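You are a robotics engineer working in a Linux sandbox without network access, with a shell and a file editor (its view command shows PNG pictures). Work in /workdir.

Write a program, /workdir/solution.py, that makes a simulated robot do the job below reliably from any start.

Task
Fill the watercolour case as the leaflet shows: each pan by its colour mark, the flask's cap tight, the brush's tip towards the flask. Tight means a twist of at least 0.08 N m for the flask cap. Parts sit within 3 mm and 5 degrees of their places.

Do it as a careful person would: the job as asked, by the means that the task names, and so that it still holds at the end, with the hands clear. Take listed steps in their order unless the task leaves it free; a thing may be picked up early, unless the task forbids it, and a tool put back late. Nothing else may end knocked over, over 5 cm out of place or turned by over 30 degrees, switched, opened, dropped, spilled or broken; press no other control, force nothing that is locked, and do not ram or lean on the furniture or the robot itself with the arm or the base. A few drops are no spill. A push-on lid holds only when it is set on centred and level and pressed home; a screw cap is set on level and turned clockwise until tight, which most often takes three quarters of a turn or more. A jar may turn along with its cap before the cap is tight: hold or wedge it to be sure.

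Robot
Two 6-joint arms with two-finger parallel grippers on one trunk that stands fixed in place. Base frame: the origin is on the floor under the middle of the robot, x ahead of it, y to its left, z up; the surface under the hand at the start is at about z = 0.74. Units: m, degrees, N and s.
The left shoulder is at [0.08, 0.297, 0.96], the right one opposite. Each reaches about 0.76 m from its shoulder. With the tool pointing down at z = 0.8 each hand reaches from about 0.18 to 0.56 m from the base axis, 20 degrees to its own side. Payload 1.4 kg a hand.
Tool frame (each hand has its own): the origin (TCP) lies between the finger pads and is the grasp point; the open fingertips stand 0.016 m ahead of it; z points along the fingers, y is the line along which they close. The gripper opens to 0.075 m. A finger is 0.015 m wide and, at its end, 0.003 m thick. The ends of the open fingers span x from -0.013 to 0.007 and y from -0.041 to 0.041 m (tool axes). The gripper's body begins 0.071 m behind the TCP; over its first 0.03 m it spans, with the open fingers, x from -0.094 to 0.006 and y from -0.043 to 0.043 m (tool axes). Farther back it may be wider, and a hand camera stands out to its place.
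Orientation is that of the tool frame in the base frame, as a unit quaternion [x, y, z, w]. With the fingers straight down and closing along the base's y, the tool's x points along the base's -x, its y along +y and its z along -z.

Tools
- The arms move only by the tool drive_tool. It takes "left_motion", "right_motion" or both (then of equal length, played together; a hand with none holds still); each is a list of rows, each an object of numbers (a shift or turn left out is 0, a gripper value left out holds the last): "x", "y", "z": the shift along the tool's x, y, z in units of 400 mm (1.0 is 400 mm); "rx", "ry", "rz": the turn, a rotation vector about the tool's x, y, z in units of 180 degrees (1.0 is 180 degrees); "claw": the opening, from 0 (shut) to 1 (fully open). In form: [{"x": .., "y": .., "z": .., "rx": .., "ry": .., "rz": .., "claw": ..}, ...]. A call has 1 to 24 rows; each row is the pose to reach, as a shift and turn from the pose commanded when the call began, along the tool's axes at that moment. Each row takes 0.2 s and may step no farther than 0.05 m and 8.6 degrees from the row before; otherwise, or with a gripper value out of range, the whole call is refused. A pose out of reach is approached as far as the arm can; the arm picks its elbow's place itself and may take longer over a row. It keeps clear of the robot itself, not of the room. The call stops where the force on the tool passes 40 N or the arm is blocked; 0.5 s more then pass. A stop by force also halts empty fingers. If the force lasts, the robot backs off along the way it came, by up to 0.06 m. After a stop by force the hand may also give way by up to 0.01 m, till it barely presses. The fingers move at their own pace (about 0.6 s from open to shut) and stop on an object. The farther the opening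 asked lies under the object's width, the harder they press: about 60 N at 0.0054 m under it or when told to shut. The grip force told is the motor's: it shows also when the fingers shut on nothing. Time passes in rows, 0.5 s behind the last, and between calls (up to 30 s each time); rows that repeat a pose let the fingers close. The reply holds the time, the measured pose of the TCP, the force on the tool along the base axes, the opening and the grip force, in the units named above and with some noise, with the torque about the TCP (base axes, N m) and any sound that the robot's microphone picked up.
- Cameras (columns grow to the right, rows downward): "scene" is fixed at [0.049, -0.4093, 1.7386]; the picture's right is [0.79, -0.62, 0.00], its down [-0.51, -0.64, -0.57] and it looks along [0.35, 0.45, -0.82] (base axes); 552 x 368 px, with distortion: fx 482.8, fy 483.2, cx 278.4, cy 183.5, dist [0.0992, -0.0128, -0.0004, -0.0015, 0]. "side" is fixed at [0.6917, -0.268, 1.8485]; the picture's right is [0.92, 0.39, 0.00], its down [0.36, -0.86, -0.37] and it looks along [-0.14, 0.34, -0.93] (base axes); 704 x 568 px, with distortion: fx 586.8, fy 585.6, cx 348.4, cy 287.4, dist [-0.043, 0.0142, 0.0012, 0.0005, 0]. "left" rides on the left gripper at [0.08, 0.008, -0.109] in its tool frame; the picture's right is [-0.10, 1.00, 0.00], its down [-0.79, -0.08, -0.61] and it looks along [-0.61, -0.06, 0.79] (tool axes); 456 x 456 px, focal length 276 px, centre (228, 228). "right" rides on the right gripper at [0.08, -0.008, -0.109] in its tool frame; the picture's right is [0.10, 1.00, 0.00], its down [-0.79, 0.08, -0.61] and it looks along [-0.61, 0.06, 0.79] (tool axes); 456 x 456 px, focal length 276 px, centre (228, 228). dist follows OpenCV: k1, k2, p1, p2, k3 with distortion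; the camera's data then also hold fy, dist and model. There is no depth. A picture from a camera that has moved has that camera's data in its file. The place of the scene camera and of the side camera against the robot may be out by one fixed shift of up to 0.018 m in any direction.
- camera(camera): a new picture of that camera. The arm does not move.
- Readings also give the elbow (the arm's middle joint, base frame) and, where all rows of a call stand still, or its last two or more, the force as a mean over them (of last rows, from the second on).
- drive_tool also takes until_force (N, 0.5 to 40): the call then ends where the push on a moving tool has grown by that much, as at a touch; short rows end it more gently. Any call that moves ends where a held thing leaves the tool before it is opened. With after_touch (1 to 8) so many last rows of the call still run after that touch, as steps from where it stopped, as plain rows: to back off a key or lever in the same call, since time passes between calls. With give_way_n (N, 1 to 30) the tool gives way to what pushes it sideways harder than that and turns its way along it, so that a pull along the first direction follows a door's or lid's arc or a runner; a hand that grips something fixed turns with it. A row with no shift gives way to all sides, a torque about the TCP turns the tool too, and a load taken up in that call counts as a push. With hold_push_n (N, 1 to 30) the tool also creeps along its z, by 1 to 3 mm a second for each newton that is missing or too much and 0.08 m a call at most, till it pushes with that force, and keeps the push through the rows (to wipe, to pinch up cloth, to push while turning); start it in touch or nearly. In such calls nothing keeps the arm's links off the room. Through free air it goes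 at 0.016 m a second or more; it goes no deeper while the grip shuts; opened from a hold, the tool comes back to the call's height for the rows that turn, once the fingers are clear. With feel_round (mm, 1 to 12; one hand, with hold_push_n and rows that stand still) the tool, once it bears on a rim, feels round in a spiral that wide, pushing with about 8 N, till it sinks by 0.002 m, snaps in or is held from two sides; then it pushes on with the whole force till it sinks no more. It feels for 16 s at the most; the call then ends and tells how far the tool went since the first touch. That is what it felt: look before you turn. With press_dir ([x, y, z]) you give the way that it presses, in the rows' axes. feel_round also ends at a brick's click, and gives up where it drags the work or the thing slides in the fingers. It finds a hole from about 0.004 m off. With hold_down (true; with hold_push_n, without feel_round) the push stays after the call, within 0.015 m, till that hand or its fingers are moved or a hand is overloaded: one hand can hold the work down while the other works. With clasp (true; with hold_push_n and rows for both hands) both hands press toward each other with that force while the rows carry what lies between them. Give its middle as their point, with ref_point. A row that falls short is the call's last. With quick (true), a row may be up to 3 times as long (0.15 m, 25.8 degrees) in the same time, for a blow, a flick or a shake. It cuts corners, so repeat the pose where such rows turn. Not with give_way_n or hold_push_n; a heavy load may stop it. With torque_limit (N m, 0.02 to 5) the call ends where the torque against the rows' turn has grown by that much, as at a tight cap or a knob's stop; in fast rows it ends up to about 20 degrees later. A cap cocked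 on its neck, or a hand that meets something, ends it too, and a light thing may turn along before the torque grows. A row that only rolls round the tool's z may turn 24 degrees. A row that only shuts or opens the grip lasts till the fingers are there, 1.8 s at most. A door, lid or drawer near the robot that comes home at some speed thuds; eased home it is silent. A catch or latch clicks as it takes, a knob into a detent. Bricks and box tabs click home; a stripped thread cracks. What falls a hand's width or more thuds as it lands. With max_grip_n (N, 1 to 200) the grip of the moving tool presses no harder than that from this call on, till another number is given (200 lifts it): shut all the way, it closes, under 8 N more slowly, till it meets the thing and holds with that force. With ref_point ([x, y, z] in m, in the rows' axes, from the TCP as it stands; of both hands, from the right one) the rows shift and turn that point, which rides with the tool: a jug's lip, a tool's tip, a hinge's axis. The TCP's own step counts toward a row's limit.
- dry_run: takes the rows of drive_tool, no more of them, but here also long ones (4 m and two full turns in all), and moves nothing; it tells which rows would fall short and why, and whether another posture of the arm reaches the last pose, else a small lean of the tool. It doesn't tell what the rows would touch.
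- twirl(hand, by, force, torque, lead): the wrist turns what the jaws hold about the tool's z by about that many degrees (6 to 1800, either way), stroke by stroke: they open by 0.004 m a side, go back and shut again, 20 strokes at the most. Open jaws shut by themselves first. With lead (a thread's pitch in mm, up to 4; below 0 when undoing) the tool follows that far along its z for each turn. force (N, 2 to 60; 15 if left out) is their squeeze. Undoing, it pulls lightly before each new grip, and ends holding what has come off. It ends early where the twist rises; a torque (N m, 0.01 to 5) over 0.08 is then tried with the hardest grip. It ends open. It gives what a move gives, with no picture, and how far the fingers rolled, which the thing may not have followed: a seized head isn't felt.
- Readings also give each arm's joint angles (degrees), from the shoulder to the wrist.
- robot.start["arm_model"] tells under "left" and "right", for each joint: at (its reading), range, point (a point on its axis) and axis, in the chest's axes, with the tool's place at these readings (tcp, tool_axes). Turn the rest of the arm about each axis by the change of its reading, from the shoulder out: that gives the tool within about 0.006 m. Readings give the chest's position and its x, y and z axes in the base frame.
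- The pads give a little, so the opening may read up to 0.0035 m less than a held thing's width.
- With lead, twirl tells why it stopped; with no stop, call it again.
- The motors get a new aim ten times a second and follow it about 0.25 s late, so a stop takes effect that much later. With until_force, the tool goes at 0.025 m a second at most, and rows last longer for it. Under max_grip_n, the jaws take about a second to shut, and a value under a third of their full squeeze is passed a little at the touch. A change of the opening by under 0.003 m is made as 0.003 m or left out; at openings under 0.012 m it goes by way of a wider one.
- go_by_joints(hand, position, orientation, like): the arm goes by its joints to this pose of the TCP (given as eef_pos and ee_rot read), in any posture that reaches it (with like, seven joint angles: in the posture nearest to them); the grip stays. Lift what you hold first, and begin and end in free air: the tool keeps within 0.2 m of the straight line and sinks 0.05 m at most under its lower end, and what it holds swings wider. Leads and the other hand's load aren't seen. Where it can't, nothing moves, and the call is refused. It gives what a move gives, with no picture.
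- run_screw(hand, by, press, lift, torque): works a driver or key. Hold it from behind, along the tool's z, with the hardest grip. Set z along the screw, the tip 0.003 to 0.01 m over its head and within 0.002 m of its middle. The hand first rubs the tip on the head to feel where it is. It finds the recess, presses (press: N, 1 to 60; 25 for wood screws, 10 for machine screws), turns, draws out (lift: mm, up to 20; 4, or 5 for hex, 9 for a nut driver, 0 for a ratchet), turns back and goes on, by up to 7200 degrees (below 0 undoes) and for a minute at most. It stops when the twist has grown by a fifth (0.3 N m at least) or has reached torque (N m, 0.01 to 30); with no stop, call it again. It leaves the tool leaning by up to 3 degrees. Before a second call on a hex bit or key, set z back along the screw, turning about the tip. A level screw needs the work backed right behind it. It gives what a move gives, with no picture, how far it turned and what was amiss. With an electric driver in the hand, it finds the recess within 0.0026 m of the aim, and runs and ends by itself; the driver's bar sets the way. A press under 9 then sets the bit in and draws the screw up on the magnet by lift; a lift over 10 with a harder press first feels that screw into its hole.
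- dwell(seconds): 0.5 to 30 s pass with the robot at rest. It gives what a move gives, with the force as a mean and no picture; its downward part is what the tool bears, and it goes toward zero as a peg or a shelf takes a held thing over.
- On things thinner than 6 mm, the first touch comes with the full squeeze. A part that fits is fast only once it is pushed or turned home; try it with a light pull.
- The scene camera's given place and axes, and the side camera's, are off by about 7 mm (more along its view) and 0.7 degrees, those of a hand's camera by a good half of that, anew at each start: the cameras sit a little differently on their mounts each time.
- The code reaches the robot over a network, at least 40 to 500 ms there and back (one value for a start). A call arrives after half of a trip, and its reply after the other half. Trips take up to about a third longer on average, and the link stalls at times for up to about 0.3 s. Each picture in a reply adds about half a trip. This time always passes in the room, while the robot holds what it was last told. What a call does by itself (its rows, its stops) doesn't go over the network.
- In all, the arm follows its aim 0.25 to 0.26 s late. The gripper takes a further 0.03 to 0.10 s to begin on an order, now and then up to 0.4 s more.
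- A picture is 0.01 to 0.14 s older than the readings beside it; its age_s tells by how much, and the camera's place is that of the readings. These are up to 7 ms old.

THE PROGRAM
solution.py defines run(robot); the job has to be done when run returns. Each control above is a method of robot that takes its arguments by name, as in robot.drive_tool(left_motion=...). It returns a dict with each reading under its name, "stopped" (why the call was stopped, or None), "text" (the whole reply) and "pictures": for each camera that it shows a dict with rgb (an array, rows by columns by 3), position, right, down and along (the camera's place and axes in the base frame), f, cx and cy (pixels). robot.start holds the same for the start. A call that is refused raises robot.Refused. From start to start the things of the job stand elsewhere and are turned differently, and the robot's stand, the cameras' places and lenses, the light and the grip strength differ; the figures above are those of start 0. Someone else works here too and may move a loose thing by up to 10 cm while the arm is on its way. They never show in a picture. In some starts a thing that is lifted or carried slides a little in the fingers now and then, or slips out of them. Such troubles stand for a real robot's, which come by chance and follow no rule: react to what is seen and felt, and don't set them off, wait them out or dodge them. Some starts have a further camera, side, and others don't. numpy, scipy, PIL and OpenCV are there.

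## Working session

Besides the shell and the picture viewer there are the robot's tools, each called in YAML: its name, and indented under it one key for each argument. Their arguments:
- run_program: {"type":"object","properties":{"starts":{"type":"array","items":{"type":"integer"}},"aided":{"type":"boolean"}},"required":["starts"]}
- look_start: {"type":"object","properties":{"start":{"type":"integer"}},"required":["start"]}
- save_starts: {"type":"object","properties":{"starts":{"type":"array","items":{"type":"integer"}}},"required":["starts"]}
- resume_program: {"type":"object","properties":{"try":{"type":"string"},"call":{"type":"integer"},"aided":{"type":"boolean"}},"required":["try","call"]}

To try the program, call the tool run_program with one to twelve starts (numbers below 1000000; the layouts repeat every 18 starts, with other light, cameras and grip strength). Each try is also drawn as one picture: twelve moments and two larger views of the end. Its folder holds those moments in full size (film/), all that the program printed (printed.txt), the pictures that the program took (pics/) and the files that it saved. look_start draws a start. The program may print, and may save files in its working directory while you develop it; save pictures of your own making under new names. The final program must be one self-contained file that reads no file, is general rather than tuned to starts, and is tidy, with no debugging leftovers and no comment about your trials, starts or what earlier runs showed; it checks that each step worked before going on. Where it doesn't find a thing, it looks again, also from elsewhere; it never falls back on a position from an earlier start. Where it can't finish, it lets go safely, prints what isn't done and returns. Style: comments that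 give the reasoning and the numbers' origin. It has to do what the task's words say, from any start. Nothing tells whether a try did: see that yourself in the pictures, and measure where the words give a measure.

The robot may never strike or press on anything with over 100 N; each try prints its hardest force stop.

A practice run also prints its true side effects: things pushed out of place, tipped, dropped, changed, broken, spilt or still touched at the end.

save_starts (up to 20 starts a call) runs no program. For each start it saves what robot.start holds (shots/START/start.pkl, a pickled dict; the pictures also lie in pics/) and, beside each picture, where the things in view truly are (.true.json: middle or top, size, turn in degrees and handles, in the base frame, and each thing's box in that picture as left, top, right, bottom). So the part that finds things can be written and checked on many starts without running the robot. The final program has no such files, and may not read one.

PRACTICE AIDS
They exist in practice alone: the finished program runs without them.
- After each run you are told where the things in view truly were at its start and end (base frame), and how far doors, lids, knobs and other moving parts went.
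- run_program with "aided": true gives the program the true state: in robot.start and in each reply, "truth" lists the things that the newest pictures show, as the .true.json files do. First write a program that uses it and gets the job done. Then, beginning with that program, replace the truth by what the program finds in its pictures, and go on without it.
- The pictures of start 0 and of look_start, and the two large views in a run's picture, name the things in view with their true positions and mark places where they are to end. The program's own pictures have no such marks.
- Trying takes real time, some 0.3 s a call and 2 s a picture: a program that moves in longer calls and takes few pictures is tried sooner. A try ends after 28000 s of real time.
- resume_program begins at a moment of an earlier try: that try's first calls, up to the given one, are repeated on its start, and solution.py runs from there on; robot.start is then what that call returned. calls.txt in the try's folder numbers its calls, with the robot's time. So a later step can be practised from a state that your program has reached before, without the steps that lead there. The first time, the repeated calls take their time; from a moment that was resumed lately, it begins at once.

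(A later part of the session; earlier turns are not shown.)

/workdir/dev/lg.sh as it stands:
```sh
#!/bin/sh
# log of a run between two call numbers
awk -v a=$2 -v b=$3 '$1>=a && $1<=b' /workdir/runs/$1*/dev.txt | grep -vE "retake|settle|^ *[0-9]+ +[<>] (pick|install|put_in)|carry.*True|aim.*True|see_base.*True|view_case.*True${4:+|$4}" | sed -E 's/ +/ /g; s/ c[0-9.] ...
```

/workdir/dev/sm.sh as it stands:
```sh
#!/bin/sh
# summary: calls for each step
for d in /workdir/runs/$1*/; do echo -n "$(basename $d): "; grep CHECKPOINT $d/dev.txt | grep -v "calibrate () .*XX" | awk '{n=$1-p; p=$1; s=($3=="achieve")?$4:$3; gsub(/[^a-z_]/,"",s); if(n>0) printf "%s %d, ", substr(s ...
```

View /tmp/v.png

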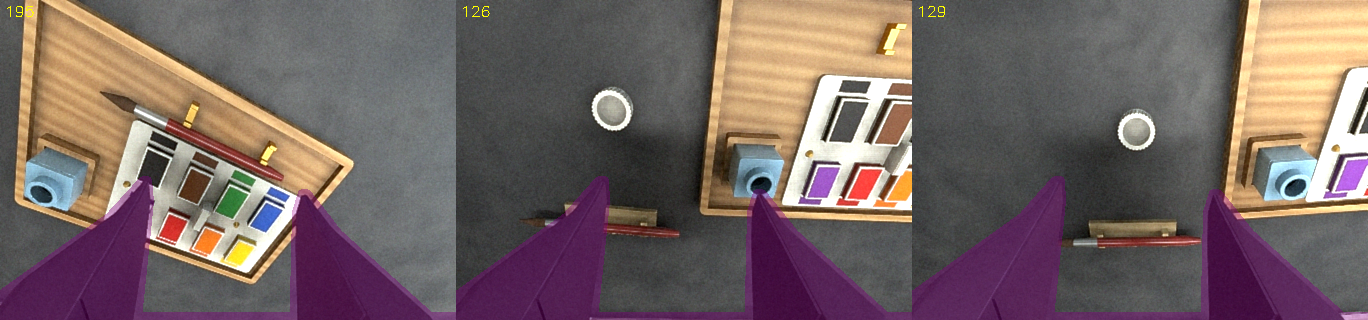

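```bash
cd /workdir; ls runs | tr '\n' ' '; echo; grep -l "carry.*gap0\.\|carry.*= False" runs/0[23]*/dev.txt runs/04[0-3]*/dev.txt | tr '\n' ' '; echo; grep -H "carry.*= False\|> put_back" runs/02[5-9]*/dev.txt runs/03*/dev.txt runs/04[0-3]*/dev.txt | sed -E 's/ +/ /g' | cut -c6-120 | head -30
```

```text
020_start0 021_start0 022_start101 022_start102 022_start103 023_start102 024_start102 025_start102 026_start102 027_start101 027_start102 027_start103 027_start110 028_start103 029_start103 030_start102 030_start103 030_start110 030_start111 031_start102 031_start103 031_start110 031_start111 032_start112 032_start113 032_start114 032_start115 032_start116 032_start117 033_start117 034_start117 035_start117 036_start116 037_start118 037_start119 037_start120 037_start121 037_start122 037_start123 038_start124 038_start125 038_start126 038_start127 038_start128 038_start129 038_start130 038_start135 039_start127 040_start127 041_start127 042_start127 043_start124 043_start125 043_start126 043_start128 043_start129 043_start135 044_start131 044_start132 044_start133 044_start134 044_start136 045_start131 045_start132 045_start134 045_start136 
runs/032_start116/dev.txt 
031_start103/dev.txt: 260 > put_back <orange right w32 lean25 c4.0 gap31.0>
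031_start103/dev.txt: 544 > put_back <brush right w10 lean41 c3.5 gap0.0>
031_start110/dev.txt: 325 > put_back <insert left w24 lean25 c3.0 gap23.1>
032_start112/dev.txt: 359 > put_back <yellow right w21 lean0 c0.8 gap19.8>
032_start112/dev.txt: 586 > put_back <brown right w32 lean0 c1.1 gap31.0>
032_start112/dev.txt: 687 > put_back <flask right w32 lean5 c0.1 gap31.0>
032_start116/dev.txt: 148 carry <insert right w24 lean15 c1.6 gap0.0> (487.2,-120.3,42.0,-86.4) = False 
032_start116/dev.txt: 148 > put_back <insert right w24 lean15 c1.6 gap0.0>
032_start117/dev.txt: 212 > put_back <insert left w24 lean25 c4.5 gap23.2>
032_start117/dev.txt: 608 > put_back <blue left w21 lean0 c0.8 gap19.9>
037_start122/dev.txt: 223 > put_back <yellow right w32 lean25 c2.5 gap30.7>
037_start123/dev.txt: 528 > put_back <insert left w8 lean15 c2.3 gap7.3>
037_start123/dev.txt: 552 > put_back <insert left w8 lean15 c2.2 gap7.3>
037_start123/dev.txt: 589 > put_back <insert left w8 lean15 c2.2 gap7.3>
037_start123/dev.txt: 624 > put_back <insert left w8 lean15 c2.2 gap7.3>
037_start123/dev.txt: 653 > put_back <insert left w8 lean15 c2.2 gap7.3>
037_start123/dev.txt: 682 > put_back <insert left w8 lean15 c2.2 gap7.3>
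037_start123/dev.txt: 823 > put_back <insert left w8 lean20 c2.6 gap7.3>
037_start123/dev.txt: 863 > put_back <insert left w8 lean15 c2.4 gap7.3>
038_start124/dev.txt: 153 > put_back <insert left w24 lean25 c3.5 gap23.0>
038_start127/dev.txt: 149 > put_back <insert left w24 lean5 c1.4 gap0.0>
038_start127/dev.txt: 285 > put_back <purple right w21 lean0 c0.8 gap20.1>
038_start127/dev.txt: 448 > put_back <flask right w32 lean0 c0.0 gap31.4>
043_start124/dev.txt: 147 > put_back <insert left w24 lean25 c3.6 gap23.0>grep: runs/02[5-9]*/dev.txt: No such file or directory
```

```bash
cd /workdir; sh dev/lg.sh 031_start103 536 580 "" 130 | head -30; sh dev/lg.sh 043_start124 135 185 "" 130 | head -50; sh dev/sm.sh 043
```

```text
 536 see p109 brush 20.0m 209.4m = True (706.4,-285.4,17.7,-76.2)true(699,-281,12,-75,t0)
 541 close_on <brush right w10 l41 g7.9> = True 
 543 see_held <brush right w10 l41 g7.9> p110 = False [ 0. -0. 0. 0. 0. 0.]
 544 > put_back <brush right w10 l41 g0.0>
 545 STOPPED drive_tool stopped in row 1 (right hand): the held thing left the tool; the commanded pose is now the measured one
 546 > search brush
 548 see_base p111 (-340.1,162.3,-701.0,109.8) = False (386.4,-86.7,-0.6,173.8)true(385,-87,0,174,t0)
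 548 see_askew p111 brush 120.0m 3141.6m = False (707.1,-284.7,38.4,-76.3)t41true(786,-266,-1,-76,t14)
 550 see_base p112 (-340.1,162.3,-701.0,109.8) = False (386.4,-86.7,-0.6,173.8)true(385,-87,0,174,t0)
 550 see_askew p112 brush 120.0m 3141.6m = False (707.1,-284.7,38.4,-76.3)t41true(786,-266,-1,-76,t14)
 553 see_base p113 (-340.1,162.3,-701.0,109.8) = False (386.4,-86.7,-0.6,173.8)true(385,-87,0,174,t0)
 553 see_askew p113 brush 120.0m 3141.6m = False (707.1,-284.7,38.4,-76.3)t41true(786,-266,-1,-76,t14)
 137 close_on <insert left w24 l25 g23.0> = True 
 138 see_held <insert left w24 l25 g23.0> p50 = True [-1.8 -0. 0. -0. -0.2 -0.2]
 141 see_held <insert left w24 l25 g23.0> p51 = True [ 0. -0. 0. -0. -0. -0.]
 141 see_base p51 (-30.0,18.0,-727.6,0.0) = False (367.1,-85.2,0.0,-4.9)true(368,-86,0,-5,t0)
 143 see_base p52 (-30.0,18.0,-727.6,0.0) = False (367.1,-85.2,0.0,-4.9)true(368,-86,0,-5,t0)
 145 see_base p53 (-30.0,18.0,-727.6,0.0) = False (367.1,-85.2,0.0,-4.9)true(368,-86,0,-5,t0)
 147 see_base p54 (-30.0,18.0,-727.6,0.0) = False (367.1,-85.2,0.0,-4.9)true(368,-86,0,-5,t0)
 147 aim <insert left w24 l25 g23.0> (-30.0,18.0,-727.6,0.0) 29.6m = False 
 147 > put_back <insert left w24 l25 g23.0>
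 149 see_held <insert left w24 l25 g23.0> p55 = True [ 0. 0. -0. -0. -0. 0.]
 152 < put_back = None 
 159 see p57 insert 20.0m 209.4m = True (323.1,281.8,-1.2,59.2)true(324,280,0,59,t0)
 164 close_on <insert left w8 l5 g7.2> = True 
 165 see_held <insert left w8 l5 g7.2> p58 = True [-0.1 0.1 -0.1 -0.6 0.3 -0.1]
 168 see_held <insert left w8 l5 g7.2> p59 = True [ 0.1 -0. -0. -0. -0.1 -0. ]
 175 lower <insert left w8 l5 g7.2> (338.5,-63.5,11.6,-4.8) 0 = True [ 0.4 -0.9 -0.6 -0.1 -0.1 -0. ]
 178 sits p60 insert = True fit422/0.99 [-0.5 0.3 -0.6 0.1 0.1 -0.1] true(339,-65,12,-5,t0)
 178 < achieve = True 
 178 CHECKPOINT achieve ('insert',) t=372.2 cpu=75
 178 > achieve yellow
 183 see p61 yellow 20.0m 209.4m = True (411.5,-339.6,0.6,50.8)true(413,-339,0,51,t0)
043_start124: calibr 77, bring_ 30, calibr 23, insert 48, yellow 24, orange 19, red 20, purple 20, blue 21, green 22, brown 16, black 28, flask 21, cap 130, brush 45, 
043_start125: calibr 72, bring_ 60, calibr 22, insert 30, yellow 23, orange 19, red 16, purple 18, blue 24, green 21, brown 18, black 18, flask 21, cap 70, brush 16, 
043_start126: calibr 77, bring_ 31, calibr 22, insert 40, yellow 16, orange 19, red 16, purple 22, blue 18, green 18, brown 22, black 19, flask 16, cap 88, brush 20, 
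043_start128: calibr 79, bring_ 64, calibr 23, insert 35, yellow 22, orange 22, red 17, purple 19, blue 19, green 16, brown 20, black 22, flask 19, cap 74, brush 28, 
043_start129: calibr 73, bring_ 43, calibr 22, insert 29, yellow 19, orange 17, red 22, purple 21, blue 19, green 24, brown 26, black 18, flask 18, cap 68, brush 16, 
043_start135: calibr 74, bring_ 45, calibr 22, insert 24, yellow 40, orange 17, red 18, purple 20, blue 19, green 19, brown 21, black 22, flask 20, cap 90, brush 18, 
```

```bash
cd /workdir; awk 'length>120' parts/*.py | wc -l; python3 -m pyflakes dev/lib.py 2>&1 | head; awk 'length>120 {print FILENAME":"FNR": "length}' parts/*.py | sed 's/parts.//' | tr '\n' ' '
```

```text
58
python3.13: No module named pyflakes
p2_vision.py:248: 122 p2_vision.py:255: 122 p2_vision.py:256: 125 p2_vision.py:275: 128 p3_models.py:56: 124 p3_models.py:89: 129 p3_models.py:97: 124 p3_models.py:114: 125 p3_models.py:117: 123 p3_models.py:118: 123 p3_models.py:167: 126 p3_models.py:175: 124 p4_hand.py:154: 121 p4_hand.py:201: 122 p5_find.py:110: 133 p5_find.py:111: 128 p5_find.py:202: 128 p5_find.py:306: 129 p5_find.py:347: 121 p5_find.py:387: 122 p5_find.py:389: 131 p5_find.py:403: 121 p5_find.py:409: 127 p6_plan.py:22: 127 p6_plan.py:24: 126 p6_plan.py:40: 130 p6_plan.py:45: 129 p6_plan.py:56: 126 p6_plan.py:58: 138 p6_plan.py:116: 130 p6_plan.py:146: 126 p6_plan.py:160: 121 p6_plan.py:178: 138 p6_plan.py:179: 133 p6_plan.py:182: 121 p6_plan.py:184: 139 p6_plan.py:191: 123 p6_plan.py:210: 140 p6_plan.py:233: 135 p7_job.py:86: 143 p7_job.py:94: 122 p7_job.py:112: 122 p7_job.py:200: 126 p7_job.py:240: 141 p7_job.py:248: 125 p7_job.py:251: 125 p8_steps.py:49: 125 p8_steps.py:62: 123 p8_steps.py:63: 122 p8_steps.py:83: 136 p8_steps.py:106: 134 p8_steps.py:116: 130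 p8_steps.py:127: 124 p8_steps.py:148: 138 p8_steps.py:203: 124 p8_steps.py:205: 123 p8_steps.py:212: 125 p8_steps.py:260: 126 
```

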